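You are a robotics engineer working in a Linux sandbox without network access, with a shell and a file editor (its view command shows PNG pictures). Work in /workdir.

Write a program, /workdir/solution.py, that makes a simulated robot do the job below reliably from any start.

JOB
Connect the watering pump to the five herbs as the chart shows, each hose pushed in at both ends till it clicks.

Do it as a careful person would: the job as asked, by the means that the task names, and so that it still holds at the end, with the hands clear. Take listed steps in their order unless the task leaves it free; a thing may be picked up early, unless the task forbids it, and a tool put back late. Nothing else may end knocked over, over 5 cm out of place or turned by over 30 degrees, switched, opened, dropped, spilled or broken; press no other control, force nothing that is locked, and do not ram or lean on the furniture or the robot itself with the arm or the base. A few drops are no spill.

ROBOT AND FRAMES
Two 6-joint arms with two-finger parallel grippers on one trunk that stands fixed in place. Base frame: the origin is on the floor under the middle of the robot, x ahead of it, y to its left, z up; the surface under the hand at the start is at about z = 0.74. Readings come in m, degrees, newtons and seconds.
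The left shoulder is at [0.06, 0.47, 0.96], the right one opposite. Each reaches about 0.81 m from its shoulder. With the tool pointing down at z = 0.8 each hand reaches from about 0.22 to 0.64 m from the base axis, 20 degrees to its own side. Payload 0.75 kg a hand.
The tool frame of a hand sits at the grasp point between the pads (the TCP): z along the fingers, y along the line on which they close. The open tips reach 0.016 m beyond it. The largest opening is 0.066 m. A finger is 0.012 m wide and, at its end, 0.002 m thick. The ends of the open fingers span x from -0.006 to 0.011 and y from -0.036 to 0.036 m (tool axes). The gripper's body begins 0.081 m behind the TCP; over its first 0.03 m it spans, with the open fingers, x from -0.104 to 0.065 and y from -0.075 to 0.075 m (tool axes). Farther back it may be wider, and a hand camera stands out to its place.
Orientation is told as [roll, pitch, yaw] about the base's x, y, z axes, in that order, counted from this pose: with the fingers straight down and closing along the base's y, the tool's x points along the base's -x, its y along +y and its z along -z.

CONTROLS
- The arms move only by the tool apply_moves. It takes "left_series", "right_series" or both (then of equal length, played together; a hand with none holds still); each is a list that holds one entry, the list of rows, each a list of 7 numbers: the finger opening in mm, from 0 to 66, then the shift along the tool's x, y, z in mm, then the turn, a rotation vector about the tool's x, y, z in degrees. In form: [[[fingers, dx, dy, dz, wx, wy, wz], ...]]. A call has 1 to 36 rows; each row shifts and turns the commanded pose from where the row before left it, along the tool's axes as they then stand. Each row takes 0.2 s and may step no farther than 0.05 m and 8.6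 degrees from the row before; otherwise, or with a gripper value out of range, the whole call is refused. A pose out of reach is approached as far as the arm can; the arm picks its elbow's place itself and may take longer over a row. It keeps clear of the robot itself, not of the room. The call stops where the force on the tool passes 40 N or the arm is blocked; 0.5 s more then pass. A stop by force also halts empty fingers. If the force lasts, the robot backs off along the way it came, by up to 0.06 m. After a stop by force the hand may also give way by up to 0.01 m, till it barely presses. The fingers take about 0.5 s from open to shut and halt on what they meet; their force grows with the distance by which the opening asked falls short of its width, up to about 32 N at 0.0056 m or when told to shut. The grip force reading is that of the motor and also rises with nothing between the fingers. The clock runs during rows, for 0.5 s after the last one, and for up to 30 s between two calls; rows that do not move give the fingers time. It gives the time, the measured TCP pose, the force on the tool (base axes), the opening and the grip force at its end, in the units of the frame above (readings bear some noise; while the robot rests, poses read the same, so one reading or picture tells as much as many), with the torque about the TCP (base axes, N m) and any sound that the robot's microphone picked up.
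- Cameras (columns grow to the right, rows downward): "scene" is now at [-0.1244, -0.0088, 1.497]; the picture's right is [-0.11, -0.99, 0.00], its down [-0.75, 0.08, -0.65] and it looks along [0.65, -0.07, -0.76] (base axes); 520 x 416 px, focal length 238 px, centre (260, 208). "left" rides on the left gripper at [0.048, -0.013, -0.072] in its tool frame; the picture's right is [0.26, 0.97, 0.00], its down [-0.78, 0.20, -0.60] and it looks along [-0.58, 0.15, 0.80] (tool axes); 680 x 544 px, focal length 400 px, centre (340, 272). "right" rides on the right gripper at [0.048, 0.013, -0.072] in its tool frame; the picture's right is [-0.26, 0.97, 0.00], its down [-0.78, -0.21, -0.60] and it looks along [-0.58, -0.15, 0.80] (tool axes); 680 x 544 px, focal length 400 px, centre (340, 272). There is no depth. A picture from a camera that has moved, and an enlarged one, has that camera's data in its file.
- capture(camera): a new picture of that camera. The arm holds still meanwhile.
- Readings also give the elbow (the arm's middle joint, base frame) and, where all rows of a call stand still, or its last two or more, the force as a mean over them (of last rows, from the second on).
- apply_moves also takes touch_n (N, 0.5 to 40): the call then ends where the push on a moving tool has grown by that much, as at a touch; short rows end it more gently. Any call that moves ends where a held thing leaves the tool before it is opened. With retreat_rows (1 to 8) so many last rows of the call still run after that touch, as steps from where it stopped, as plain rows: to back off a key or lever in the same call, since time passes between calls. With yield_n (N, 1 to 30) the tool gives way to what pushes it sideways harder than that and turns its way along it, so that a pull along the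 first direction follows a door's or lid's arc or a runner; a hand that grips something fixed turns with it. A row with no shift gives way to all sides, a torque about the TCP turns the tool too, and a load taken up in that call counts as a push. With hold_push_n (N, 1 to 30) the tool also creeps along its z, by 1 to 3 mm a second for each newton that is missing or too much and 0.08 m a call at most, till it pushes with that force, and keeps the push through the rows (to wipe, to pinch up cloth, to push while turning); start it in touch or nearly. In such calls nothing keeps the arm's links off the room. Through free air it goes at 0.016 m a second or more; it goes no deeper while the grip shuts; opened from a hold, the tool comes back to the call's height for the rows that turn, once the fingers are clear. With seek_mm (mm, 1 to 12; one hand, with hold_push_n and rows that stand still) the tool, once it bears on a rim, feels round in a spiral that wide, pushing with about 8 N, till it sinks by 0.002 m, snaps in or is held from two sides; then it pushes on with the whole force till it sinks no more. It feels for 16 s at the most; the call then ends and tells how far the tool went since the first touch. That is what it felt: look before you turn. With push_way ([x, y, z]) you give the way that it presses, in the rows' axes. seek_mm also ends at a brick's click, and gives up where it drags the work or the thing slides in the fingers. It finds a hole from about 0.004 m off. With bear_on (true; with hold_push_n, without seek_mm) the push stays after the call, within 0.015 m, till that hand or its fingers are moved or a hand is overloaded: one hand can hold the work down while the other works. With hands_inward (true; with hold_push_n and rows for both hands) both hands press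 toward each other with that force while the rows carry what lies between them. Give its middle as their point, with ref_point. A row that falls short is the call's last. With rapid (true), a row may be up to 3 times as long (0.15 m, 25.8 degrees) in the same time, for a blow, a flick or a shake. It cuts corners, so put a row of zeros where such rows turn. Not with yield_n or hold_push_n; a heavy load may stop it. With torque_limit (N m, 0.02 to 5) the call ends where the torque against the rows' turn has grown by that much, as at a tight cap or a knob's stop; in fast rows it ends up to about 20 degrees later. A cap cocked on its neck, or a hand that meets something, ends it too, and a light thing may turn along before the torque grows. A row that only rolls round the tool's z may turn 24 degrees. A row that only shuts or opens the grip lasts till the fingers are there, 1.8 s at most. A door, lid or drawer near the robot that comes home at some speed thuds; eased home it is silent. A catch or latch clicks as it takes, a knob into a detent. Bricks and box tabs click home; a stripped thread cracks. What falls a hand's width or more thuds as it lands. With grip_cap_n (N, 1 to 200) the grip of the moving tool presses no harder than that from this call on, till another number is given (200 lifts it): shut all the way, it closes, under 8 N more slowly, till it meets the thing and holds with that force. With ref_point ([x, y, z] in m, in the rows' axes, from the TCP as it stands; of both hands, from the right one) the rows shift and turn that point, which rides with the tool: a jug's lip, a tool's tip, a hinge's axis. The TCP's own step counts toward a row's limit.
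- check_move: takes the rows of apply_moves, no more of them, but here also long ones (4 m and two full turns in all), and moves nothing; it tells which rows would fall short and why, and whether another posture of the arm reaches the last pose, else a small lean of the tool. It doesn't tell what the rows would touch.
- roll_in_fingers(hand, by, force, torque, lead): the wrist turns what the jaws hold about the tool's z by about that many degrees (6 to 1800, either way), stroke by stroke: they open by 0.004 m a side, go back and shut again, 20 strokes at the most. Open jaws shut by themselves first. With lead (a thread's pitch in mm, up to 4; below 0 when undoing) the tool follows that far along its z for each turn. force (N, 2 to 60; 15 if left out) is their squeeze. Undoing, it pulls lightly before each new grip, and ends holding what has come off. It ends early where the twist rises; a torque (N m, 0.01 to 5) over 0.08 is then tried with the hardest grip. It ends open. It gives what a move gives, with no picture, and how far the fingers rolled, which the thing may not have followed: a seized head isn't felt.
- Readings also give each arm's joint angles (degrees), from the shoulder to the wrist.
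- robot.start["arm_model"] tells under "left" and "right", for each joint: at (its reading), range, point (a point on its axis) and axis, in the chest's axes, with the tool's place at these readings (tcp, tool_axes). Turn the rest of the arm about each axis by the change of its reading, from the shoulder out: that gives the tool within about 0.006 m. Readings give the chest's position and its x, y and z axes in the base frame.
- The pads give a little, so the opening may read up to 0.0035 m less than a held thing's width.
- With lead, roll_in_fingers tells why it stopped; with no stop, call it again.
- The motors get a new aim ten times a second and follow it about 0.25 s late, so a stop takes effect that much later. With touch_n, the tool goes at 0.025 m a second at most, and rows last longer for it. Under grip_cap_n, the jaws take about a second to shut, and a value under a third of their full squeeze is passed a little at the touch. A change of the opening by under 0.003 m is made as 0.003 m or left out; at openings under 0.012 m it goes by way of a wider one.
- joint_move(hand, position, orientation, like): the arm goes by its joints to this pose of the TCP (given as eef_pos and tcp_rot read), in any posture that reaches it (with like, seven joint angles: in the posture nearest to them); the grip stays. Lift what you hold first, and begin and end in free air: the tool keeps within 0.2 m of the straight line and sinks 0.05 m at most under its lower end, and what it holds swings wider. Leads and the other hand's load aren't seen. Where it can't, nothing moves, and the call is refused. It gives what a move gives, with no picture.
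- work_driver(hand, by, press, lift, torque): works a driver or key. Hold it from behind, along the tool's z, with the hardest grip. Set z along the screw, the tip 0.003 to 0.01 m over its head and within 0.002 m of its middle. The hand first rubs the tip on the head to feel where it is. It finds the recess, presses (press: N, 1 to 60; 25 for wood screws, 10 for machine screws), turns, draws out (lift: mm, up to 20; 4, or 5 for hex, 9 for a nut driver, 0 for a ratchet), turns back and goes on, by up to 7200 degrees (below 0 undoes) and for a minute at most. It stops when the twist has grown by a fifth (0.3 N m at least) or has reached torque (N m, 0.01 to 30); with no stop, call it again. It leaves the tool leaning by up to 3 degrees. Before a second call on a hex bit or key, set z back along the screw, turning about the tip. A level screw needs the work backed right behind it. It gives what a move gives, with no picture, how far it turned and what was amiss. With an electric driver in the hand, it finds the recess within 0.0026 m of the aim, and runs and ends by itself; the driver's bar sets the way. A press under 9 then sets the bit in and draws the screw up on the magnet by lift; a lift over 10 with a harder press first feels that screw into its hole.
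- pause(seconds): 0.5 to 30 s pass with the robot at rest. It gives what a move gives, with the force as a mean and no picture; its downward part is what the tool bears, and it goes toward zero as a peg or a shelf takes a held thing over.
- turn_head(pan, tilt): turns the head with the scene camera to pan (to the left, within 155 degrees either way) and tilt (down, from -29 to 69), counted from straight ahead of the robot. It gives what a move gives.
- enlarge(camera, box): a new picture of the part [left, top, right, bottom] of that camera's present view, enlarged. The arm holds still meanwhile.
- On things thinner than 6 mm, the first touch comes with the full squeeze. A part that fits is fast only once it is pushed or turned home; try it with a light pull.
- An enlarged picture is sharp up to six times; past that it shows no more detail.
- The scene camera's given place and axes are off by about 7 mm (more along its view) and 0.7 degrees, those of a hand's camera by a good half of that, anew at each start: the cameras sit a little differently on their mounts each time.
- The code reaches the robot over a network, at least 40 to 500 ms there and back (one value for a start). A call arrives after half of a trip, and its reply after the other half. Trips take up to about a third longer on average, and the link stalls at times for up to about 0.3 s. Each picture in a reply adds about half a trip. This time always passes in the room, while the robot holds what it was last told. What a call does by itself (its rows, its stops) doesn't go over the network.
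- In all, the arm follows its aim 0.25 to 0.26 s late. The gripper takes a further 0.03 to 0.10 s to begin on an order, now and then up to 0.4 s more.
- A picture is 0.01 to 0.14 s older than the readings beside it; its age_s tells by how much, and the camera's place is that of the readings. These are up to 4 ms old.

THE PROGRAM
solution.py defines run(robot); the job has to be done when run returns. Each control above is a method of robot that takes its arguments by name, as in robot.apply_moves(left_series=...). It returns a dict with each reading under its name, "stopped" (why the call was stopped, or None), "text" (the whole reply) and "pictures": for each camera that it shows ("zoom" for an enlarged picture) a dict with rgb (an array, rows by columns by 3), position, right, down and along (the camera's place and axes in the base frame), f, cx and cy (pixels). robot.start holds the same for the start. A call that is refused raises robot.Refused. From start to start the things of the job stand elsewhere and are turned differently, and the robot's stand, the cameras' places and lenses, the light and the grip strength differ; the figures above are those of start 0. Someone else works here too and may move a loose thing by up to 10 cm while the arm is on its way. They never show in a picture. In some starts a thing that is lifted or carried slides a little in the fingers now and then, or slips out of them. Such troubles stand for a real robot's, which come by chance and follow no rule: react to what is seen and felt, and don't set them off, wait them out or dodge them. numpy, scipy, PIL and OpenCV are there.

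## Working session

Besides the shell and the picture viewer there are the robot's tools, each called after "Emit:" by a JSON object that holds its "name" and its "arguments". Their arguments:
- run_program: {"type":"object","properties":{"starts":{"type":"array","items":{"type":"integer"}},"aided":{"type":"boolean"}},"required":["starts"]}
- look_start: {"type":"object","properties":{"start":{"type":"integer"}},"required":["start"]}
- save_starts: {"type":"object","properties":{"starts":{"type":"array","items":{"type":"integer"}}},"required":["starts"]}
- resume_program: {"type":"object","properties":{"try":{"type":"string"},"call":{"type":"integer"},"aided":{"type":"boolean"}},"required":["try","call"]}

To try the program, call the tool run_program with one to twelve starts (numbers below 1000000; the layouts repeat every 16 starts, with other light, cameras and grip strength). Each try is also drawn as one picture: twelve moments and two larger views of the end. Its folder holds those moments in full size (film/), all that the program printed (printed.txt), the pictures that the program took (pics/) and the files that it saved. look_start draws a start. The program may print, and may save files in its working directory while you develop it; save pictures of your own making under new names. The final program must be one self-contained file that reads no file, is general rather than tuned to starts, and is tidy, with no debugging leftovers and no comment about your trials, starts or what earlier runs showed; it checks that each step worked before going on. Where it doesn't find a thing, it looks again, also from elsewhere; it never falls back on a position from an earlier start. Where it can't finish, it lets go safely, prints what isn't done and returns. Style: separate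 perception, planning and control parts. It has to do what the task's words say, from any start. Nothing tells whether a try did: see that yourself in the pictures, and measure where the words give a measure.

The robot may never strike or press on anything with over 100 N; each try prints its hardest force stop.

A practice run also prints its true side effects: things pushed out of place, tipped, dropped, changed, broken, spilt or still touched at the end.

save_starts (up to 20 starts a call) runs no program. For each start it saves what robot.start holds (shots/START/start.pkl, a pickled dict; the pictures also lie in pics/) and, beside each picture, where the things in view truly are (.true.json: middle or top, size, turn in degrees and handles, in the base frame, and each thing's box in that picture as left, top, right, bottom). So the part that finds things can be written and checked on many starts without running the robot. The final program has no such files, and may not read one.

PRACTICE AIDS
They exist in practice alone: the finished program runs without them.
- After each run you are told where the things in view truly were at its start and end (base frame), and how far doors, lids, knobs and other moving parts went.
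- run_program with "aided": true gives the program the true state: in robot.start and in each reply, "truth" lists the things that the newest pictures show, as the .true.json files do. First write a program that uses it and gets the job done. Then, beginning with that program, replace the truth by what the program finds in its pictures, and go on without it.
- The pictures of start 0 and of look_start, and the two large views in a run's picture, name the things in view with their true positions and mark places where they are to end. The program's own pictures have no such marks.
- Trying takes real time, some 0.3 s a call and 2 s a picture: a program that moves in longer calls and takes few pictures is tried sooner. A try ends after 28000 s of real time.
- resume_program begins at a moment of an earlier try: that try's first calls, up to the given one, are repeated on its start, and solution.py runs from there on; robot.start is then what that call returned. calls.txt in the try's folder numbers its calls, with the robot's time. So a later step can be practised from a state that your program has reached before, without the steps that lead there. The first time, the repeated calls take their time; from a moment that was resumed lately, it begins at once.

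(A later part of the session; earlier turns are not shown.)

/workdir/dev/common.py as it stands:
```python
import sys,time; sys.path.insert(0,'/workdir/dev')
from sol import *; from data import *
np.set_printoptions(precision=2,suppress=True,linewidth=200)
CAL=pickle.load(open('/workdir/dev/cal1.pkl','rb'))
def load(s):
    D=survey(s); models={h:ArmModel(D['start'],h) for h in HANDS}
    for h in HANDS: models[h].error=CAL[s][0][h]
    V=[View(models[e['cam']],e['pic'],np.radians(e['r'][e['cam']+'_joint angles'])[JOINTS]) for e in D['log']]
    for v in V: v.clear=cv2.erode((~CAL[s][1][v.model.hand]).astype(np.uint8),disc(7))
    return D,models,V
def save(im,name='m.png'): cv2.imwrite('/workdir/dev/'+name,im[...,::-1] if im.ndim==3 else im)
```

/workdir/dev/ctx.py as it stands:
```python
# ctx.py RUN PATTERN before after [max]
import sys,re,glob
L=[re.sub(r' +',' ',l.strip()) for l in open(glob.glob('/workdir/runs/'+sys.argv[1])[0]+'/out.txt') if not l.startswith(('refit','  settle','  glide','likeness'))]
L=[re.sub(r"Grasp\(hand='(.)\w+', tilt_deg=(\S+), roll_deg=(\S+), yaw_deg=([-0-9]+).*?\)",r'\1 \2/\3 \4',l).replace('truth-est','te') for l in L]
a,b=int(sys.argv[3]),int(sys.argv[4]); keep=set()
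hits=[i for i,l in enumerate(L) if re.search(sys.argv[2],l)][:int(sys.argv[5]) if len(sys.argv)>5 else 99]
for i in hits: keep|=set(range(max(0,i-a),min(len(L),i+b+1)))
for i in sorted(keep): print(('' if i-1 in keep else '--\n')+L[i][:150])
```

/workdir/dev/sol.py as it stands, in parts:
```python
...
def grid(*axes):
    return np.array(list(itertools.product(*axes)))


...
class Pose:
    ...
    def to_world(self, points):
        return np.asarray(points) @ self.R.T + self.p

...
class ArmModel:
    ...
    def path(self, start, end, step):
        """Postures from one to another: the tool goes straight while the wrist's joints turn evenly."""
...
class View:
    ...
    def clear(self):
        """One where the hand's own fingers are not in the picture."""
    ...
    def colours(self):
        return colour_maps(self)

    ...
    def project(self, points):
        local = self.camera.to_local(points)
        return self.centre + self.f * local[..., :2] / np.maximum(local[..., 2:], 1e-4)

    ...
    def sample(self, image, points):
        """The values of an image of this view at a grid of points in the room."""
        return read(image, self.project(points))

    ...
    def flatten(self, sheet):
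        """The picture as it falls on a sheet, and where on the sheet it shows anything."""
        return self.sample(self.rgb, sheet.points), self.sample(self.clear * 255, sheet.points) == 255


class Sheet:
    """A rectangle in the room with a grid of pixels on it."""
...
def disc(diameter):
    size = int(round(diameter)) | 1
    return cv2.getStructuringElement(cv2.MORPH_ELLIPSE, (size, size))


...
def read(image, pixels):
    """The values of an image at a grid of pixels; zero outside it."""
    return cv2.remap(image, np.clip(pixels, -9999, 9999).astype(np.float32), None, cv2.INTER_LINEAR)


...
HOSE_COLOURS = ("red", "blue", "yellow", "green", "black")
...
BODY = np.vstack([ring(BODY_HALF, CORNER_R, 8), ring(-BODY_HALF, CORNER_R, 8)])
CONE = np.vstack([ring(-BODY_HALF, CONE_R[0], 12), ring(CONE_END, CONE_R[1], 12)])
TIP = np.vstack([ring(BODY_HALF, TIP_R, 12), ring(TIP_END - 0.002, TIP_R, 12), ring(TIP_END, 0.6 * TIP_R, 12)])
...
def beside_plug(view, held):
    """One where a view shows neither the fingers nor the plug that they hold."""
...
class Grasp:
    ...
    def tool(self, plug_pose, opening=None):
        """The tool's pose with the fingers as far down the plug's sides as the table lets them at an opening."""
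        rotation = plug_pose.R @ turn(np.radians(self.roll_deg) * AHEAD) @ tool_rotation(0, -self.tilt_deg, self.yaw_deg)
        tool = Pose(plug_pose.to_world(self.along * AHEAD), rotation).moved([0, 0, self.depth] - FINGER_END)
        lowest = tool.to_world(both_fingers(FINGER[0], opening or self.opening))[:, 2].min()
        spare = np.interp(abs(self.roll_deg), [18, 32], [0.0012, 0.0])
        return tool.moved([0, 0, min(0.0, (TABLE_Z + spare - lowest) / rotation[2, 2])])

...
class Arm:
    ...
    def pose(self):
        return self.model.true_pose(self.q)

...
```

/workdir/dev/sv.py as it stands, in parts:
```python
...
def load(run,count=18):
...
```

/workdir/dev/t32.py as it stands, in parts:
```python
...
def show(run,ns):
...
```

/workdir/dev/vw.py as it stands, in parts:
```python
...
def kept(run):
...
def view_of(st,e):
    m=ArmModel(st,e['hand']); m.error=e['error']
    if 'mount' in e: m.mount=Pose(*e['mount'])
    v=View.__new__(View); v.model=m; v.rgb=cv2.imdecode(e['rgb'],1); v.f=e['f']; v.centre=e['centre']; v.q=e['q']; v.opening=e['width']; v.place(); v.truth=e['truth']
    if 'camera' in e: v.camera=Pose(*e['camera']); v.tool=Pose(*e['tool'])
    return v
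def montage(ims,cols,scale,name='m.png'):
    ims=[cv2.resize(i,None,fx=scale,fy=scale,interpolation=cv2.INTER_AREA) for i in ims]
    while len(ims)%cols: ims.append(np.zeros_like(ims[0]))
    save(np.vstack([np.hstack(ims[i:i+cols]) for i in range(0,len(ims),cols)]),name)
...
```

View /workdir/dev/m.png

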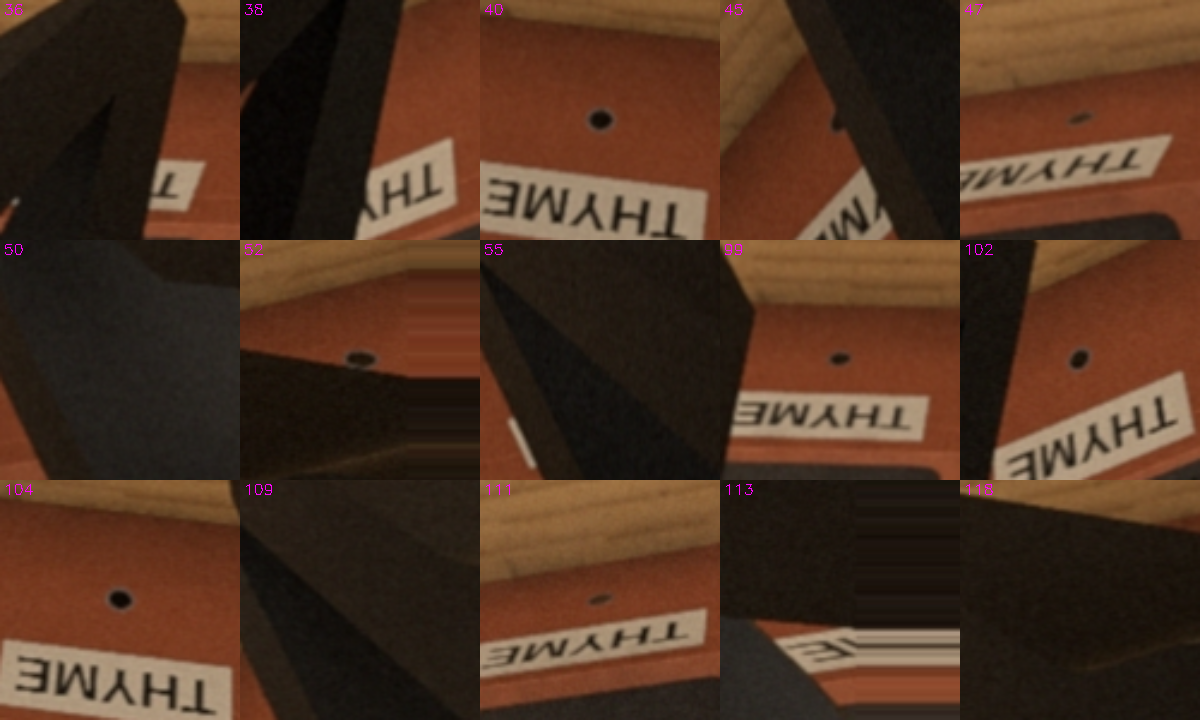

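```bash
cd /workdir/dev; cat lg.py | head -5; python lg.py 032_start31 0 960 | cut -c1-330
```

```text
# compact log: lg.py run [from_line]
import sys,re,glob
d=glob.glob('/workdir/runs/'+sys.argv[1])[0]
t0=float(sys.argv[2]) if len(sys.argv)>2 else 0; t1=float(sys.argv[3]) if len(sys.argv)>3 else 1e9
cur=[];t=0;last='';checks=0
 calibration 0.39 sockets 5 5
 chart 3 {'red': (0, 2), 'blue': (1, 0), 'yellow': (2, 4), 'green': (4, 3), 'black': (3, 1)}
 ASIDE red [448.6 -250.4 748]
L PLAN t112.2 red y-196 (449,-250) r 30/0 90 grip 0.0251 x 4.8 z 20.3 tilt 44.4  laid [356.3 -249.8 748.9]
L PLAN t144.6 red y70 (452,292) l 30/0 -90 grip 0.0248 x 4.4 z 20.5 tilt 46.2 roll -32 cost inf  laid [359.1 148.5 749.6]
L PLAN t173.6 red y70 (357,155) l 27/0 0 grip 0.0147 x 4.0 z 12.4 tilt 27.0 roll 0 cost 0.0 e[4 0.4 -0.8] S209.8 snap p 23 [13.1 0.6 -1.2] h(3.7 12.7 21.2 q0.31 #15) DONE red t 217.0
L PLAN t227.3 red y-196 (334,-339) r 0/0 180 grip 0.0157 x 3.3 z 11.3 tilt 180.0 roll -32 cost inf h(2.9 11.0 179.1 q0.29 #19) laid [356.2 -298.9 749]
L PLAN t254.4 red y-196 (356,-306) r 0/0 180 grip 0.0155 x 7.4 z 14.4 tilt 180.0 roll -32 cost inf h(6.5 13.3 -180.0 q0.29 #23) laid [354.7 -298.6 749.3]
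L PLAN t283.6 red y-196 (357,-316) r 27/-10 0 grip 0.0153 x 3.6 z 12.7 tilt 27.0 roll 0 cost 0.0 e[5.1 0.2 -0.6] S326.8 snap p 29 [13.6 -0.7 -0.7] h(3.3 13.1 27.2 q0.32 #29) DONE red t 333.8
 ASIDE black [371.6 -377 748]
L PLAN t340.0 black y-37 (372,-377) r 27/0 0 grip 0.0147 x 3.5 z 11.5 tilt 27.0 h(3.2 11.5 26.9 q0.43 #33) laid [353.8 -350.8 748.6]
L PLAN t371.4 yellow y-397 (435,-335) r 27/18 0 grip 0.0158 x 2.3 z 14.6 tilt 27.0 roll -16 cost 1.0 e[5.4 -0.4 -0.7] S408.8 snap p 16 [11.7 -0.1 -1.2] h(2.4 15.6 28.0 q0.26 #39) DONE yellow t 415.8
L PLAN t430.7 yellow y-1 (334,93) r 27/0 0 grip 0.0147 x 4.9 z 11.2 tilt 27.0 roll 8 cost 1.0 e[5.9 -0.2 -0.3] S464.0 snap p 16 [14 -0.2 -0.6] h(3.5 13.2 24.3 q0.30 #45) DONE yellow t 471.1
L PLAN t478.7 black y-37 (340,-359) r 27/0 0 grip 0.0147 x 3.8 z 10.5 tilt 27.0 roll 0 cost 0.0 RIM e[7.4 0.1 -0.4] S525.4 snap p 11 [13.2 -0 -0.2] h(3.3 10.7 27.4 q0.46 #53) DONE black t 532.4
L PLAN t542.3 black y193 (418,239) l 27/-18 0 grip 0.0158 x 2.6 z 14.9 tilt 27.0 roll 0 cost 0.0 RIM e[4.9 0.6 -0.5] S596.0 snap p 20 [13.6 0.9 -0.9] h(2.2 15.9 26.5 q0.27 #61) DONE black t 603.0
L PLAN t614.2 blue y34 (220,-217) r 27/-18 0 grip 0.0158 x 3.5 z 15.1 tilt 27.0 roll 16 cost 3.0 e[6.2 -0 -0.8] p 26 [8.9 0.4 -2] STOP right [455.4 31.8 791.3] [1.0, 0.1, 2.4] 0.0148 h(1.9 13.6 29.4 q0.33 #67) SETBACK the right arm stopped: stopped in row 3 (right hand): the force on the tool passed its limit at 40 N (the readin
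IS blue [-2.5 0 0] q 0.75 IS blue [-2.5 -1 0] q 0.68 IS blue [-3 0 0] q 0.79  SETBACK the left hand does not get down there
IS blue [-5 0 0] q 0.80 IS blue [-5 0 0] q 0.72 IS blue [-5.5 0 0] q 0.75 grip 0.0167 x 2.0 z 10.6 tilt 27.0  SETBACK the fingers did not close on the blue plug alone
STOP left [453.9 34.5 788.9] [-1.0, 0.3, 1.3] 0.0183  BACKING the left arm stopped: stopped in row 3 (left hand): the force on the tool passed its limit at 40 N (the readings are from 
 TUG blue [333 325.2 748] [290 310 748] [20.3 -4.6 0] Grasp(hand='left', tilt_deg=12, roll_deg=0, yaw_deg=0, along=0.0, depth=0.008
 pinch 0.0034
IS blue [-4 1 0] q 0.58 IS blue [-3 1 0] q 0.66 IS blue [-1 1 0] q 0.51 grip 0.0155 x 4.4 z 10.1 tilt 27.0 p 29 [10 0.1 -1.6] STOP left [462.4 37 790] [-0.5, 0.1, 1.8] 0.0148 h(5.0 8.1 31.0 q0.18 #85) SETBACK the left arm stopped: stopped in row 3 (left hand): the force on the tool passed its limit at 40 N (the readings are from
IS blue [-2.5 1 0] q 0.69 IS blue [-1.5 1 0] q 0.84 grip 0.0147 x 2.6 z 9.6 tilt 27.0 S817.9 snap p 26 [11.1 0.4 -0.6] h(3.9 8.5 28.2 q0.24 #90) DONE blue t 825.0
L PLAN t831.6 blue y293 (360,397) l 27/0 0 grip 0.0147 x 2.4 z 10.7 tilt 27.0 roll 8 cost 0.2 e[5.8 0.5 -0.4] S864.5 snap p 11 [12.7 0.6 -0.6] h(2.8 11.0 27.4 q0.28 #96) DONE blue t 871.7
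 ASIDE green [421 -70 748]
L PLAN t881.3 green y-297 (419,-69) r 12/12 180 grip 0.0141 x 3.3 z 11.3 tilt -168.0 STOP right [363.2 -141.2 768.1] [4.5, 7.5, -1.0] 0.0141 h(10.1 2.0 165.1 q0.23 #100) SETBACK the right arm stopped: stopped in row 4 (right hand): the force on the tool passed its limit at 40 N (the readings are fro
STOP right [361.3 -142 770] [3.3, 6.4, -0.5] 0.0141  BACKING the right arm stopped: stopped in row 3 (right hand): the force on the tool passed its limit at 40 N (the readings are fro
S906.4 pop  laid [331.3 -168.6 757.5]
STOP right [358.2 -175 854.3] [2.7, 0.8, -4.6] 0.0659  SETBACK the right arm stopped: stopped in row 8 (right hand): the force on the tool passed its limit at 43 N (the readings are fro
STOP right [365.9 -194.2 870.5] [3.5, 1.9, -11.8] 0.0659  SETBACK the right arm stopped: stopped in row 2 (right hand): the force on the tool passed its limit at 46 N (the readings are fro
S929.6 pop  TUG green [331.3 -168.6 748] [326 -6 748] [-4.4 48.8 0] Grasp(hand='right', tilt_deg=12, roll_deg=0, yaw_deg=0, along=0.0, depth=0
 pinch 0.0035
```

View /workdir/runs/032_start31/film.png

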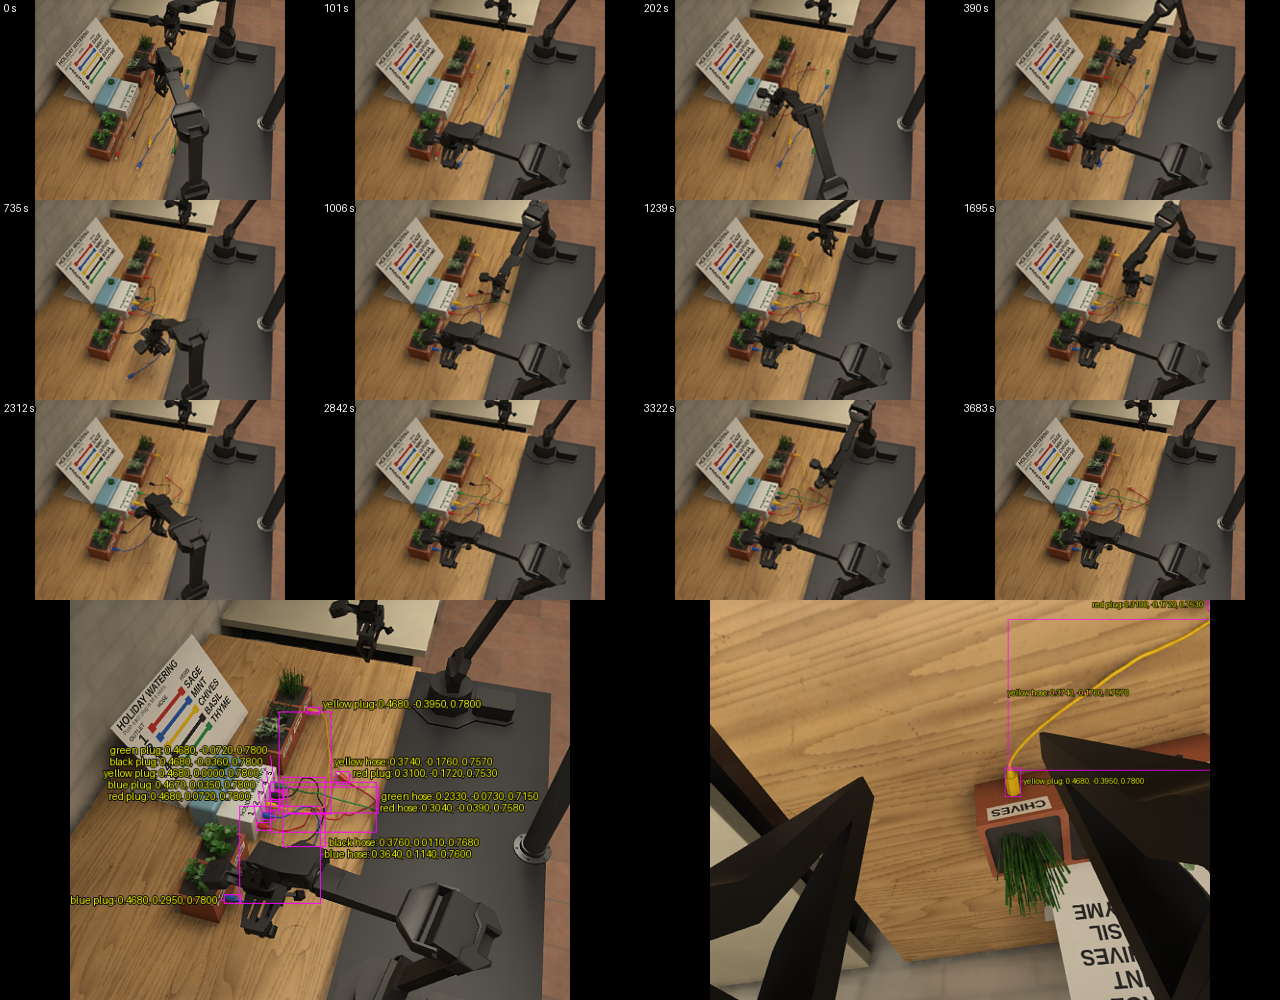

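```bash
cd /workdir/dev; cat vw.py; cat t32.py; cat > tr.py <<'E'
# truth track: tr.py RUN colour [n0 n1]
import sys,pickle,numpy as np
f=open(f'/workdir/runs/{sys.argv[1]}/views.pkl','rb'); col=sys.argv[2]; seen=[]
n0,n1=(int(sys.argv[3]),int(sys.argv[4])) if len(sys.argv)>3 else (0,1e9)
while True:
    try: d=pickle.load(f)
    except EOFError: break
    if not n0<=d['n']<=n1: continue
    for t in d['truth'] or []:
        if t['name']==col+' plug':
            c=np.array(t['centre'])*1000
            if all(np.linalg.norm(c-s)>12 for s in seen[-4:]):
                seen.append(c); print(d['n'],d['kind'],d.get('colour'),d['hand'][0],c.round().tolist())
E
python tr.py 032_start31 green 0 110
```

```text
from common import *
import sol
sol.dbg=lambda *a: print('   ',*a)
def kept(run):
    d=glob.glob(f'/workdir/runs/{run}')[0]; s=int(d.split('start')[1])
    st=pickle.load(open(f'/workdir/shots/{s%16}/start.pkl','rb'))
    out={}
    with open(d+'/views.pkl','rb') as f:
        while True:
            try: e=pickle.load(f)
            except EOFError: break
            out[e['n']]=e
    return st,out
def view_of(st,e):
    m=ArmModel(st,e['hand']); m.error=e['error']
    if 'mount' in e: m.mount=Pose(*e['mount'])
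    v=View.__new__(View); v.model=m; v.rgb=cv2.imdecode(e['rgb'],1); v.f=e['f']; v.centre=e['centre']; v.q=e['q']; v.opening=e['width']; v.place(); v.truth=e['truth']
    if 'camera' in e: v.camera=Pose(*e['camera']); v.tool=Pose(*e['tool'])
    return v
def montage(ims,cols,scale,name='m.png'):
    ims=[cv2.resize(i,None,fx=scale,fy=scale,interpolation=cv2.INTER_AREA) for i in ims]
    while len(ims)%cols: ims.append(np.zeros_like(ims[0]))
    save(np.vstack([np.hstack(ims[i:i+cols]) for i in range(0,len(ims),cols)]),name)
def upright(v,text=''):
    im=np.ascontiguousarray(v.rgb[::-1,::-1]); cv2.putText(im,text,(5,530),0,0.9,(255,255,255),2); return im
if __name__=='__main__':
    st,K=kept(sys.argv[1]); sel=sys.argv[4:]
    E=[e for n,e in K.items() if str(n) in sel or e['kind'] in sel]
    montage([upright(view_of(st,e),'%d %s %s'%(e['n'],e['kind'],e.get('colour',''))) for e in E[:24]],int(sys.argv[2]),float(sys.argv[3]))
from vw import *
sol.dbg=lambda *a: None
def draw(v,pose,col=(0,255,255)):
    im=v.rgb.copy()
    for p in v.project(pose.to_world(Outline(v,pose).points)): cv2.circle(im,tuple(np.round(p).astype(int)),1,col,-1)
    v.rgb=im
def show(run,ns):
    st,K=kept(run); out=[]
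    for n in ns:
        e=K[n]; v=view_of(st,e)
        if 'plug' in e: draw(v,Pose(*e['plug']))
        if 'held' in e: draw(v,v.tool@Pose(*e['held']))
        v.rgb=np.clip(v.rgb*(110/np.median(v.rgb[v.clear>0]))**0.7,0,255).astype(np.uint8)
        out.append(upright(v,'%d %s %s'%(n,e['kind'],e.get('colour',''))))
    return out
if __name__=='__main__':
    ims=[]
    for a in sys.argv[3:]:
        run,ns=a.split(':'); ims+=show(run,[int(n) for n in ns.split(',')])
    montage(ims,int(sys.argv[1]),float(sys.argv[2]))
1 chart None r [199.0, 216.0, 748.0]
1 chart None r [245.0, -339.0, 748.0]
65 held blue r [243.0, -304.0, 754.0]
66 held blue r [187.0, 286.0, 748.0]
66 held blue r [440.0, -58.0, 766.0]
68 socket blue l [398.0, -43.0, 769.0]
78 badgrip blue l [384.0, -35.0, 759.0]
79 tug blue l [172.0, 293.0, 748.0]
79 tug blue l [416.0, -64.0, 754.0]
100 held green r [403.0, -81.0, 821.0]
101 tug green r [131.0, -8.0, 501.0]
101 tug green r [356.0, -133.0, 757.0]
102 locate green r [170.0, -89.0, 293.0]
102 locate green r [274.0, -99.0, 748.0]
```

```bash
cd /workdir/dev; python t32.py 3 0.62 032_start31:62,63,64,65,66,67
```

```text
(no output)
```

View /workdir/dev/m.png

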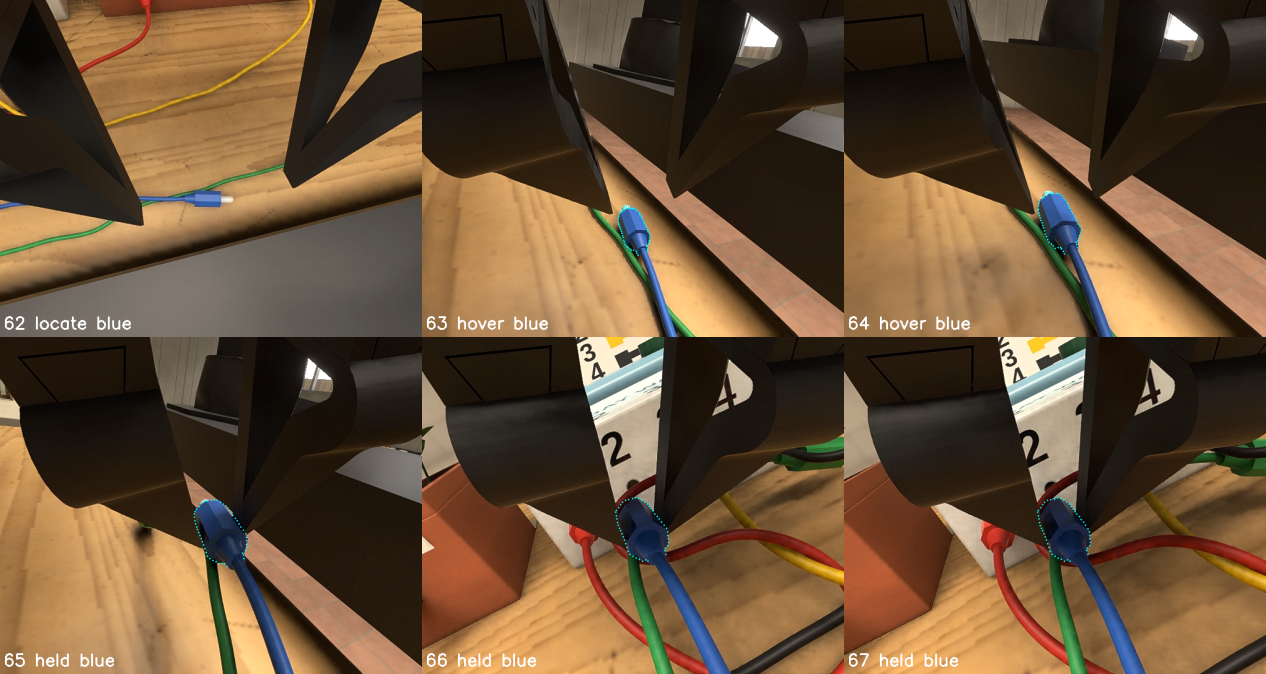

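```bash
cd /workdir/dev; python tr.py 032_start28 blue; python lg.py 032_start28 740 1600 | cut -c1-250
```

```text
1 chart None l [254.0, -448.0, 748.0]
2 locate red r [237.0, 109.0, 748.0]
37 hover green r [221.0, 108.0, 748.0]
63 held blue r [263.0, -418.0, 809.0]
64 held blue r [422.0, 46.0, 785.0]
65 held blue r [437.0, 37.0, 778.0]
66 locate blue l [190.0, 185.0, 749.0]
66 locate blue l [468.0, 36.0, 781.0]
79 locate blue l [181.0, 126.0, 748.0]
186 locate blue l [186.0, 11.0, 748.0]
191 locate blue l [293.0, -1.0, 753.0]
194 held blue l [292.0, -2.0, 822.0]
194 held blue l [468.0, 36.0, 780.0]
195 locate blue l [351.0, 149.0, 748.0]
198 held blue l [330.0, 124.0, 810.0]
199 held blue l [420.0, 287.0, 778.0]
200 held blue l [440.0, 295.0, 779.0]
200 held blue l [468.0, 36.0, 780.0]
201 socket blue l [468.0, 295.0, 780.0]
L PLAN t743.0 blue y38 (252,-445) r 27/-10 0 grip 0.0152 x 4.3 z 12.4 tilt 27.0 roll 16 cost 3.1 e[4.2 0.4 0] S793.0 snap p 26 [12.8 0.2 0.2] h(2.7 14.9 27.5 q0.28 #65) DONE blue t 801.4
L L L L L PLAN t824.1 blue y297 (186,185) None  SETBACK the blue plug cannot be reached
 TUG blue [186.6 185 748] [196 -36 748] [102.8 -66.3 0] Grasp(hand='left', tilt_deg=12, roll_deg=-12, yaw_deg=180, along=0.0, depth
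 pinch 0.003
L L L L L L L L L L L L L L L L L L L  SETBACK no loose blue plug is in sight
 TUG blue [186.6 185 748] [202 -74 748] [104.6 -77.7 0] Grasp(hand='right', tilt_deg=12, roll_deg=22, yaw_deg=0, along=0.0, depth=0
 pinch 0.0
 SETBACK the fingers did not close on the blue hose alone
L L L L L L L L L L L L L L L L L L L  SETBACK no loose blue plug is in sight
 TUG blue [186.6 185 748] [358 -14 748] [17.3 -59.7 0] Grasp(hand='right', tilt_deg=12, roll_deg=0, yaw_deg=0, along=0.0, depth=0.0
 pinch 0.0
 SETBACK the fingers did not close on the blue hose alone
L L L L L L L L L L L L L L L L L L L  SETBACK no loose blue plug is in sight
L L L L L L L L L L L L L L L L L L L L L L L L L L L L L L L L L L L  SETBACK no loose blue plug is in sight
 TUG blue [186.6 185 748] [236 -102 748] [102.7 -86.1 0] Grasp(hand='right', tilt_deg=12, roll_deg=0, yaw_deg=180, along=0.0, depth
 pinch 0.003
L L L L L L L PLAN t1436.1 blue y297 (184,10) None checks1  SETBACK the blue plug cannot be reached
 TUG blue [184.4 10.6 748] [202 -42 748] [105.3 -15.8 0] Grasp(hand='right', tilt_deg=12, roll_deg=22, yaw_deg=0, along=0.0, depth=
 pinch 0.003
L PLAN t1489.1 blue y297 (294,0) l 0/0 0 grip 0.0158 x 3.7 z 12.2 tilt 0.0 roll -32 cost inf h(7.2 7.3 1.3 q0.21 #194) laid [354.2 149.9 749.3]
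L PLAN t1524.1 blue y297 (348,150) l 27/0 0 grip 0.0147 x 3.4 z 11.9 tilt 27.0 roll 8 cost 0.3 e[4.8 0.1 -0.3] S1561.7 snap p 11 [11.5 0.1 -0.4] h(4.2 11.5 27.6 q0.28 #200) DONE blue t 1570.1
IS blue [1 0 0] q 0.81 IS black [2 0 0] q 0.45 IS red [0 0 0] q 0.88 IS blue [0.5 0 0] q 0.96 IS yellow [-0.5 -1 0] q 0.57 IS black [1.5 0 0] q 0.76 IS green [0.5 0 0] q 0.78 IS red [-0.5 0 0] q 0.68 IS green [1.5 0 0] q 0.95 IS yellow [0 -1 0] q 0.8
```

```bash
cd /workdir/dev; python ctx.py 032_start17 "STOP" 14 1 3 | cut -c1-150; head -3 /workdir/runs/032_start17/out.txt
```

```text
--
grip 0.0154 x 2.7 z 13.2 tilt 27.0
held x 2.2 z 13.8 tilt 27.0 q 0.37 w 0.0154 | te [-3.1 2. 0.2] tilt 90 #5
roll 16 cost 2.7
held x 2.2 z 13.6 tilt 27.2 q 0.37 w 0.0154 | te [-1.2 2.7 0.7] tilt 90 #6
sight [-0. -0.5 0. ] fused [ 0. -0.5 0. ]
held x 2.4 z 13.4 tilt 27.5 q 0.37 w 0.0154 | te [-0.9 2.1 0.5] tilt 90 #7
sight [ 0. -0.5 0.1] fused [ 0.1 -0.5 0.1]
enter [-0.8 -0.2 -1.4] [-7.4, -8.0, 1.3]
enter [ 1.8 0.2 -0.5] [-9.9, -8.5, 2.7]
enter [ 5. 0.3 -0.5] [-12.5, -7.4, 1.1]
push 5 [ 6.9 0.7 -1.6] [-21.5, -17.2, 7.0]
push 11 [ 7.1 0.8 -1.8] [-25.8, -15.3, 4.7]
push 16 [ 7.3 0.9 -2. ] [-19.4, -2.6, 5.4]
push 20 [ 7.3 1.1 -2. ] [-28.0, -11.7, 3.5]
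STOP right [511.4 8.8 791.4] [-3.7, -4.2, 0.5] 0.0149
SETBACK the right arm stopped: stopped in row 3 (right hand): the force on the tool passed its limit at 40 N (the readings are from after the stop); t
--
in socket black [-3. 0. 0.] q 0.78
pick sees [-0.4 -0.4 0. ] | te [-3. 2.4 1. ] tilt 88 #17
pick sees [-0.8 0.2 0. ] | te [-2.2 2.2 1. ] tilt 88 #18
down [-1.2 -0.2 -1.1]
grip 0.0155 x 1.6 z 9.5 tilt 27.0
held x 2.1 z 8.9 tilt 28.9 q 0.26 w 0.0155 | te [-1.4 1.7 0.8] tilt 89 #19
push 5 [ 7. -0.1 -0.6] [-10.7, 5.3, 0.4]
push 11 [ 7. -0.3 -0.5] [-17.2, 5.2, -1.2]
push 16 [ 7. -0.3 -0.6] [-21.9, 5.6, -0.8]
push 20 [ 7. -0.4 -0.6] [-22.1, 5.4, -0.9]
push 23 [ 7.1 -0.5 -0.5] [-26.8, 10.8, -2.0]
push 26 [ 7.2 -0.7 -0.4] [-24.7, 5.7, -3.2]
push 29 [ 7.3 -0.6 -0.2] [-30.1, 12.9, -4.0]
push 32 [ 7.3 -0.8 -0.2] [-28.0, 11.6, -4.2]
STOP left [512.9 14.7 789.8] [-1.2, 1.9, 0.8] 0.0154
SETBACK the left arm stopped: stopped in row 3 (left hand): the force on the tool passed its limit at 40 N (the readings are from after the stop); the
--
down [-1.2 -0.6 -0. ]
grip 0.0157 x 4.2 z 12.5 tilt 25.0
held x 4.0 z 13.6 tilt 25.5 q 0.29 w 0.0155 | te [-3. 2.1 0.4] tilt 90 #83
roll 32 cost 10.2
held x 4.2 z 13.4 tilt 25.6 q 0.25 w 0.0157 | te [-1.8 2.2 0.1] tilt 90 #84
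sight [-0. -0.6 0.2] fused [ 0.2 -0.6 0.1]
held x 4.4 z 13.3 tilt 25.7 q 0.25 w 0.0155 | te [-1. 2.3 -0.1] tilt 89 #85
sight [ 0.2 -0.6 0.3] fused [ 0.4 -0.6 0.2]
enter [ 0.2 0.3 -1.2] [-9.3, -11.0, 2.5]
enter [ 1.8 0.6 -0.9] [-7.9, -4.9, 1.8]
enter [ 3.4 1.1 -0.7] [-15.8, -12.4, 2.9]
push 5 [ 6.6 1.8 -2.1] [-22.4, -19.0, 7.8]
push 11 [ 6.7 2.1 -2.4] [-20.1, -9.0, 6.5]
push 16 [ 6.7 2.2 -2.4] [-23.8, -10.5, 6.2]
STOP right [512.9 77.9 789.9] [-3.7, -3.3, 5.5] 0.0149
SETBACK the right arm stopped: stopped in row 3 (right hand): the force on the tool passed its limit at 40 N (the readings are from after the stop); t
slack [0.32, 1.25, 1.08, 0.29, 0.04, 0.4]
slack [0.6, 1.38, 0.41, 0.48, 0.6, 0.26]
calibration 0.42 sockets 5 5
```

```bash
cd /workdir/dev; python lg.py 032_start17 100 330 | cut -c1-600; grep -n -B14 -m1 "SOUND" /workdir/runs/032_start17/out.txt | cut -c1-120; python lg.py 032_start17 700 830 | cut -c1-700; python t32.py 3 0.62 032_start17:7,8,12,13,19,26
```

```text
L PLAN t104.6 black y12 (465,-296) r 27/10 0 grip 0.0154 x 2.7 z 13.2 tilt 27.0 roll 16 cost 2.7 e[5 0.3 -0.5] p 20 [7.3 1.1 -2] STOP right [511.4 8.8 791.4] [-3.7, -4.2, 0.5] 0.0149 h(2.4 13.4 27.5 q0.37 #7) SETBACK the right arm stopped: stopped in row 3 (right hand): the force on the tool passed its limit at 40 N (the readings are fro
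IS black [-5.5 1 0] q 0.82 IS black [-6 1 0] q 0.77 IS black [-5.5 1 0] q 0.71 grip 0.0158 x -0.7 z 8.9 tilt 27.0 IS black [-3.5 0 0] q 0.87 IS black [-3 1 0] q 0.80 IS black [-3 0 0] q 0.78 grip 0.0155 x 1.6 z 9.5 tilt 27.0 p 32 [7.3 -0.8 -0.2] STOP left [512.9 14.7 789.8] [-1.2, 1.9, 0.8] 0.0154 h(2.1 8.9 28.9 q0.26 #19) SETBACK the left arm stopped: stopped in row 3 (left hand): the force on the tool passed its limit at 40 N (the readings are from 
104-  in socket black [-4.  2.  0.] q 0.75
105-  in socket black [-4.  1.  0.] q 0.70
106-refit col 0.85 edge 0.38
107-pick sees [0.6 0.6 0. ] | truth-est [-3.   2.4  1. ] tilt 88 #29
108-refit col 0.77 edge 0.34
109-pick sees [-0.8  0.   0. ] | truth-est [-2.2  2.4  1. ] tilt 88 #30
110-  settle [ 0.2 -0.7  0.1]
111-down [ 0.2 -0.7  0.1]
112-grip 0.0149 x 4.0 z 10.2 tilt 27.0
113-held x 4.3 z 9.2 tilt 28.6 q 0.34 w 0.0149 | truth-est [-1.4  2.1  0.7] tilt 88 #31
114-  push 5 [ 7.1 -0.9 -1.1] [-19.2, 16.1, 7.1]
115-  push 11 [ 7.2 -1.  -1.2] [-24.9, 14.6, 4.9]
116-  push 16 [ 8.1 -1.1 -0.9] [-20.1, 3.7, 3.6]
117-  push 20 [ 8.3 -1.2 -0.9] [-29.1, 13.8, 2.1]
118:SOUND 325.7 heard: snap
L PLAN t667.5 green y-247 (318,-254) r 27/0 0 grip 0.0147 x 3.3 z 10.9 tilt 27.0 roll 0 cost 0.1 e[5.9 0.3 -0.5] S697.7 snap p 16 [12.2 0.3 -0.6] h(3.4 10.6 27.4 q0.34 #79) DONE green t 704.3
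L PLAN t716.4 blue y84 (253,-401) r 25/-12 0 grip 0.0157 x 4.2 z 12.5 tilt 25.0 roll 32 cost 10.2 e[3.4 1.1 -0.7] p 16 [6.7 2.2 -2.4] STOP right [512.9 77.9 789.9] [-3.7, -3.3, 5.5] 0.0149 h(4.4 13.3 25.7 q0.25 #85) SETBACK the right arm stopped: stopped in row 3 (right hand): the force on the tool passed its limit at 40 N (the readings are fro
IS blue [-6.5 1 0] q 0.96 IS blue [-6 1 0] q 0.87 IS blue [-6 1 0] q 0.82 grip 0.0152 x 4.5 z 11.0 tilt 27.0 S784.5 snap p 16 [9.7 -0.8 -0.2] h(4.3 11.7 26.1 q0.24 #91) DONE blue t 791.5
L PLAN t799.0 blue y343 (283,208) l 0/0 180  SETBACK the left hand does not get down there
L PLAN t819.1 blue y343 (283,208) l -12/0 180 grip 0.0147 x 1.0 z 11.8 tilt 168.0 roll -32 cost inf h(1.3 11.7 168.5 q0.26 #98) laid [377.3 276 748.5]
```

View /workdir/dev/m.png

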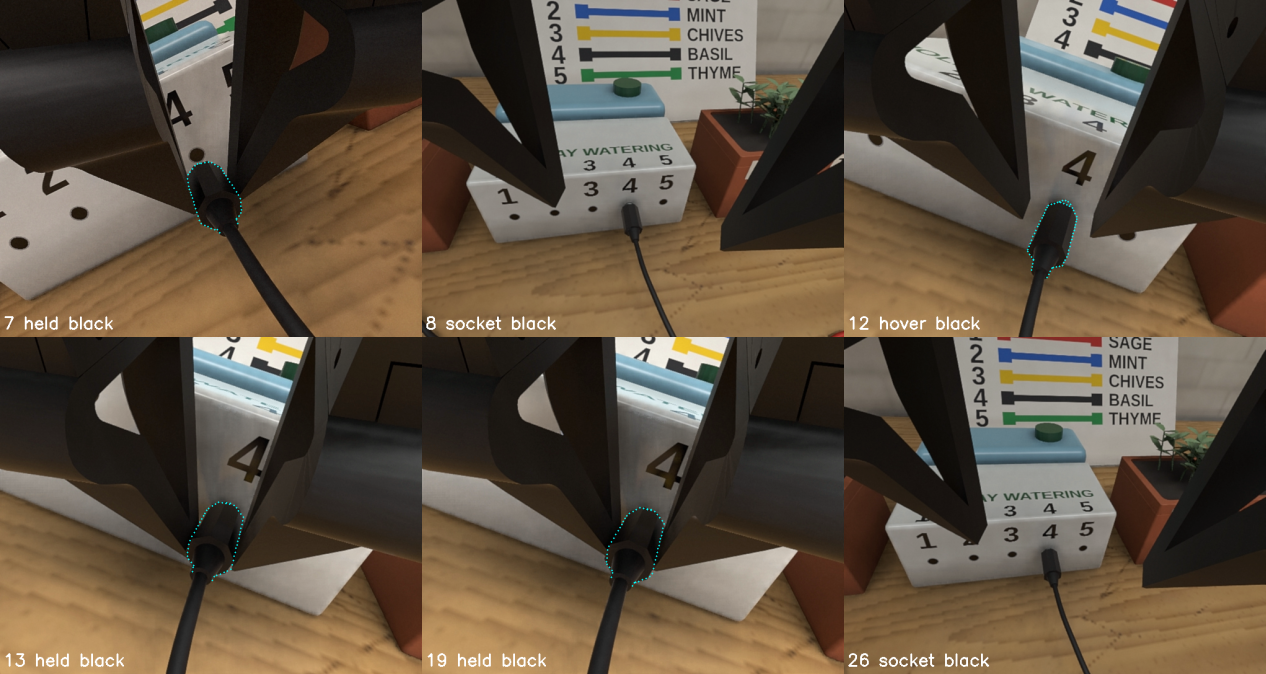

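```bash
cd /workdir/dev; grep -n -B6 -A6 -m1 "STOP right \[ 348 \|STOP right \[ 348\. " /workdir/runs/032_start31/out.txt | cut -c1-220; grep -n "1[34][0-9][0-9]\.[0-9] s" /workdir/runs/032_start31/calls.txt | sed -n 1,3p; python tr.py 032_start31 green 100 400 | head
```

```text
595-TUG green [195.  212.6 748. ] [ 316. -108.  748.] [ 42.5 -93.6   0. ] Grasp(hand='right', tilt_deg=12, roll_deg=0, yaw_deg=0, along=0.0, depth=0.008, opening=0.019) 1377.3
596-  settle [ 0.9 -0.4  2.2]
597-  settle [ 1.  -1.3  0.9]
598-  settle [ 0.8 -1.4  0.5]
599-down [ 0.8 -1.4  0.5]
600-pinch 0.0041
601:STOP right [ 348.  -135.3  792.3] [1.9, 7.9, -2.3] 0.0056
602-SETBACK the right arm stopped: stopped in row 4 (right hand): the force on the tool passed its limit at 45 N (the readings are from after the stop); the commanded pose is now the measured one
603-STOP right [ 337.3 -133.1  817.9] [-0.7, 5.6, 0.8] 0.0056
604-BACKING the right arm stopped: stopped in row 3 (right hand): the force on the tool passed its limit at 40 N (the readings are from after the stop); the commanded pose is now the measured one
605-STOP right [ 330.8 -130.9  827.1] [2.5, 8.9, -1.7] 0.0057
606-BACKING the right arm stopped: stopped in row 3 (right hand): the force on the tool passed its limit at 40 N (the readings are from after the stop); the commanded pose is now the measured one
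607-STOP right [ 324.8 -129.2  838.2] [3.7, 9.3, -2.7] 0.0057
950:950 1302.1 s apply_moves
951:951 1302.2 s capture
952:952 1304.6 s apply_moves
100 held green r [178.0, 295.0, 748.0]
100 held green r [403.0, -81.0, 821.0]
101 tug green r [131.0, -8.0, 501.0]
101 tug green r [356.0, -133.0, 757.0]
102 locate green r [170.0, -89.0, 293.0]
102 locate green r [274.0, -99.0, 748.0]
115 held green r [170.0, -91.0, 318.0]
115 held green r [259.0, -97.0, 815.0]
116 locate green l [146.0, -93.0, 340.0]
116 locate green l [300.0, -96.0, 751.0]
```

```bash
cd /workdir/dev; ls /workdir/runs | cut -d_ -f1 | uniq -c | tail -10 | tr '\n' ' '; cat > t44.py <<'E'
from vw import *
from t32 import draw
import os
sol.dbg=lambda *a: None
rows=[]
for run in sorted(os.path.basename(d) for p in ('024','030','032') for d in glob.glob(f'/workdir/runs/{p}_*')):
    if not os.path.exists(f'/workdir/runs/{run}/views.pkl'): continue
    st,K=kept(run)
    for n,e in K.items():
        if e['kind']=='held' and K[n-1]['kind']=='hover' and e['tool'][0][0]<0.5 and e['tool'][0][2]>0.795:
            v=view_of(st,e); held=Pose(*e['held'])
            free=beside_plug(v,held); 
            pts=(v.tool@held).to_world(grid(np.linspace(-0.02,0.01,16),np.linspace(-0.009,0.009,10),np.linspace(-0.014,-0.004,6)))
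            px=v.project(pts)[None]; f=read(free,px)
            sc={c:float((read(v.colours[c],px)*f).sum()/max(f.sum(),1)) for c in HOSE_COLOURS if c!=e['colour']}
            c=max((c for c in sc if c!='black'),key=sc.get)
            rows.append((sc[c],c,sc.get('black',0),run,n,f.mean()))
pickle.dump(rows,open('t44.pkl','wb'))
print(len(rows)); 
for r in sorted(rows,reverse=True)[:14]: print(r)
print(np.percentile([r[2] for r in rows],[50,75,90,97]))
E
python t44.py
```

```text
      1 023       8 024       4 025       1 026       1 027       1 028       1 029       8 030       4 031       8 032 289
(0.20712147818671334, 'green', 0, '032_start30', 57, np.float64(0.3))
(0.2060602176824265, 'yellow', 0.0418629674516486, '032_start27', 48, np.float64(0.35208333333333336))
(0.18757780364882398, 'green', 0.014041769209683152, '024_start6', 55, np.float64(0.2947916666666667))
(0.15802905024314412, 'green', 0.11796124961563867, '032_start31', 65, np.float64(0.3572916666666667))
(0.144604001726423, 'green', 0.022988266997284942, '030_start9', 80, np.float64(0.37916666666666665))
(0.14210801115055047, 'blue', 0.2267934528891436, '024_start7', 67, np.float64(0.521875))
(0.14039995491160134, 'green', 0.02420081706405375, '030_start8', 30, np.float64(0.36041666666666666))
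(0.12035753613426572, 'blue', 0.07372258958362397, '030_start12', 41, np.float64(0.35))
(0.11891427514148735, 'yellow', 0.014022651471589742, '030_start3', 64, np.float64(0.35625))
(0.11658782117507037, 'red', 0.10450663987328024, '032_start31', 100, np.float64(0.035416666666666666))
(0.11657386548591382, 'green', 0.03137004158713601, '024_start6', 65, np.float64(0.34375))
(0.11191093122988717, 'yellow', 0.032405988158422425, '032_start31', 128, np.float64(0.4197916666666667))
(0.11008729847199326, 'red', 0.004503741541404607, '032_start26', 8, np.float64(0.340625))
(0.10199836144080529, 'green', 0, '032_start29', 17, np.float64(0.3385416666666667))
[0.   0.02 0.06 0.13]
```

```bash
cd /workdir/dev; cat > t45.py <<'E'
from vw import *
import t32
rows=sorted(pickle.load(open('t44.pkl','rb')),reverse=True)
sel=rows[:14]+sorted(rows[14:],key=lambda r:-r[2])[:4]
ims=[]
for r in sel:
    im=t32.show(r[3],[r[4]])[0][200:544,170:510].copy(); cv2.putText(im,r[3][1:3]+'_'+r[3][9:]+':%d'%r[4],(5,25),0,0.8,(255,255,255),2); ims.append(im)
montage(ims,6,0.62)
E
python t45.py
```

```text
(no output)
```

View /workdir/dev/m.png

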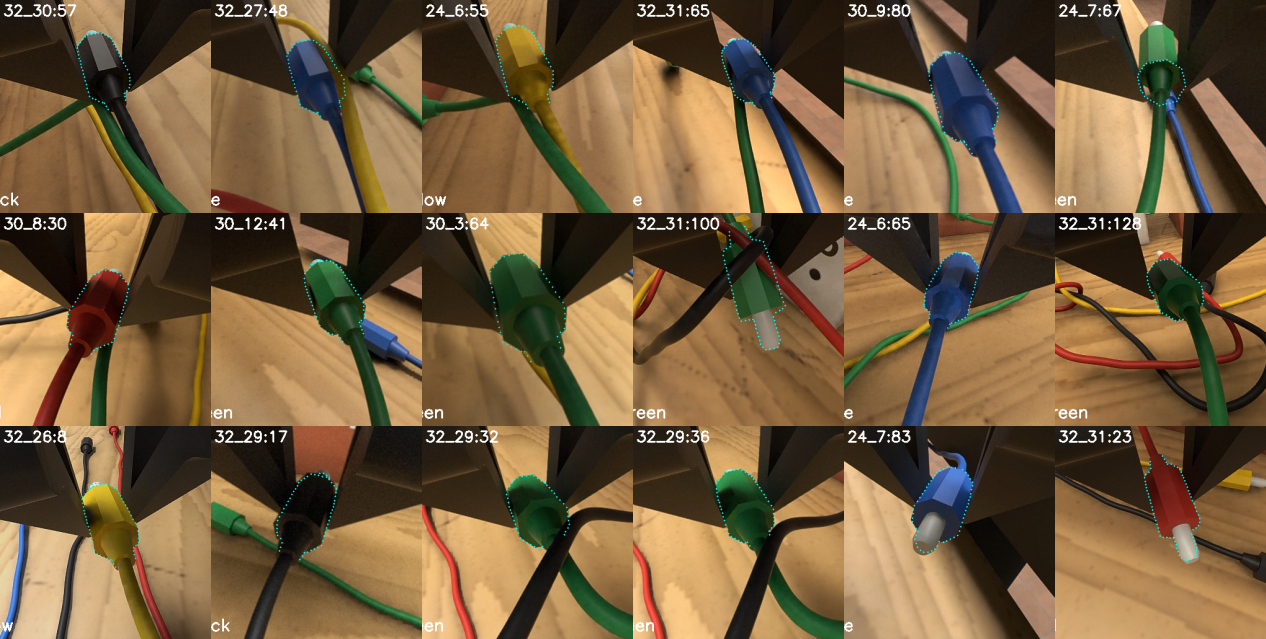

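```bash
cd /workdir/dev; cat > t46.py <<'E'
from vw import *
import os
sol.dbg=lambda *a: None
def other_hoses(view,colour):
    m=[view.colours[c] for c in HOSE_COLOURS if c!=colour and c!='black']
    return np.max(m,axis=0)
rows=[]
for run in sorted(os.path.basename(d) for p in ('024','030','032') for d in glob.glob(f'/workdir/runs/{p}_*')):
    if not os.path.exists(f'/workdir/runs/{run}/views.pkl'): continue
    st,K=kept(run)
    for n,e in K.items():
        if e['kind']=='hover' and K[n-1]['kind']=='locate':
            v=view_of(st,K[n-1]); pose=Pose(*e['plug']); c=e['colour']
            sh=Sheet(pose.to_world([0.04,0.04,-0.005]),-pose.R[:,1],-pose.R[:,0],(0.08,0.08),0.0005)
            free=v.clear.copy()
            for part in (BODY,TIP,CONE):
                hull=cv2.convexHull(v.project(pose.to_world(part)).astype(np.float32)); cv2.fillConvexPoly(free,np.round(hull).astype(np.int32),0)
            rows.append(dict(run=run,n=n-1,c=c,rgb=v.flatten(sh)[0],free=v.sample(free,sh.points),maps={k:v.sample(v.colours[k],sh.points).astype(np.float16) for k in HOSE_COLOURS},clear=v.sample(v.clear,sh.points)))
pickle.dump(rows,open('t46.pkl','wb')); print(len(rows))
E
python t46.py; cat > t47.py <<'E'
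from vw import *
rows=pickle.load(open('t46.pkl','rb'))
X,Y=np.mgrid[:160,:160]; X=0.04-X*0.0005; Y=0.04-Y*0.0005
zone=(np.abs(X)<0.010)&(np.abs(Y)<0.016)
for r in rows:
    o=np.max([r['maps'][c] for c in HOSE_COLOURS if c not in (r['c'],'black')],axis=0)
    r['a']=float(((o>0.6)*zone*r['clear']).sum()*0.25)
    r['b']=float(((r['maps']['black']>0.7)*zone*r['clear']*cv2.erode(r['free'],disc(5))).sum()*0.25) if r['c']!='black' else 0
A=sorted(rows,key=lambda r:-r['a']); B=sorted(rows,key=lambda r:-r['b'])
print([int(r['a']) for r in A[:40]]); print([int(r['b']) for r in B[:40]])
ims=[]
for r,k in [(r,'a') for r in A[:24]]+[(r,'b') for r in B[:16]]:
    im=np.clip(r['rgb']*(120/np.median(r['rgb'][r['clear']>0])),0,255).astype(np.uint8).copy(); cv2.rectangle(im,(48,60),(112,100),(0,255,255),1); cv2.putText(im,'%s_%s:%d %d'%(r['run'][1:3],r['run'][9:],r['n'],r[k]),(2,12),0,0.42,(255,255,255),1); ims.append(im)
montage(ims,8,1)
E
python t47.py
```

```text
317
[166, 161, 157, 113, 100, 91, 88, 85, 82, 78, 76, 72, 70, 62, 61, 60, 57, 57, 55, 47, 45, 44, 39, 38, 37, 36, 32, 31, 31, 30, 24, 23, 21, 19, 12, 7, 0, 0, 0, 0]
[114, 80, 49, 44, 38, 37, 36, 34, 30, 27, 27, 25, 19, 18, 15, 13, 12, 8, 7, 4, 4, 4, 2, 1, 1, 1, 0, 0, 0, 0, 0, 0, 0, 0, 0, 0, 0, 0, 0, 0]
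```

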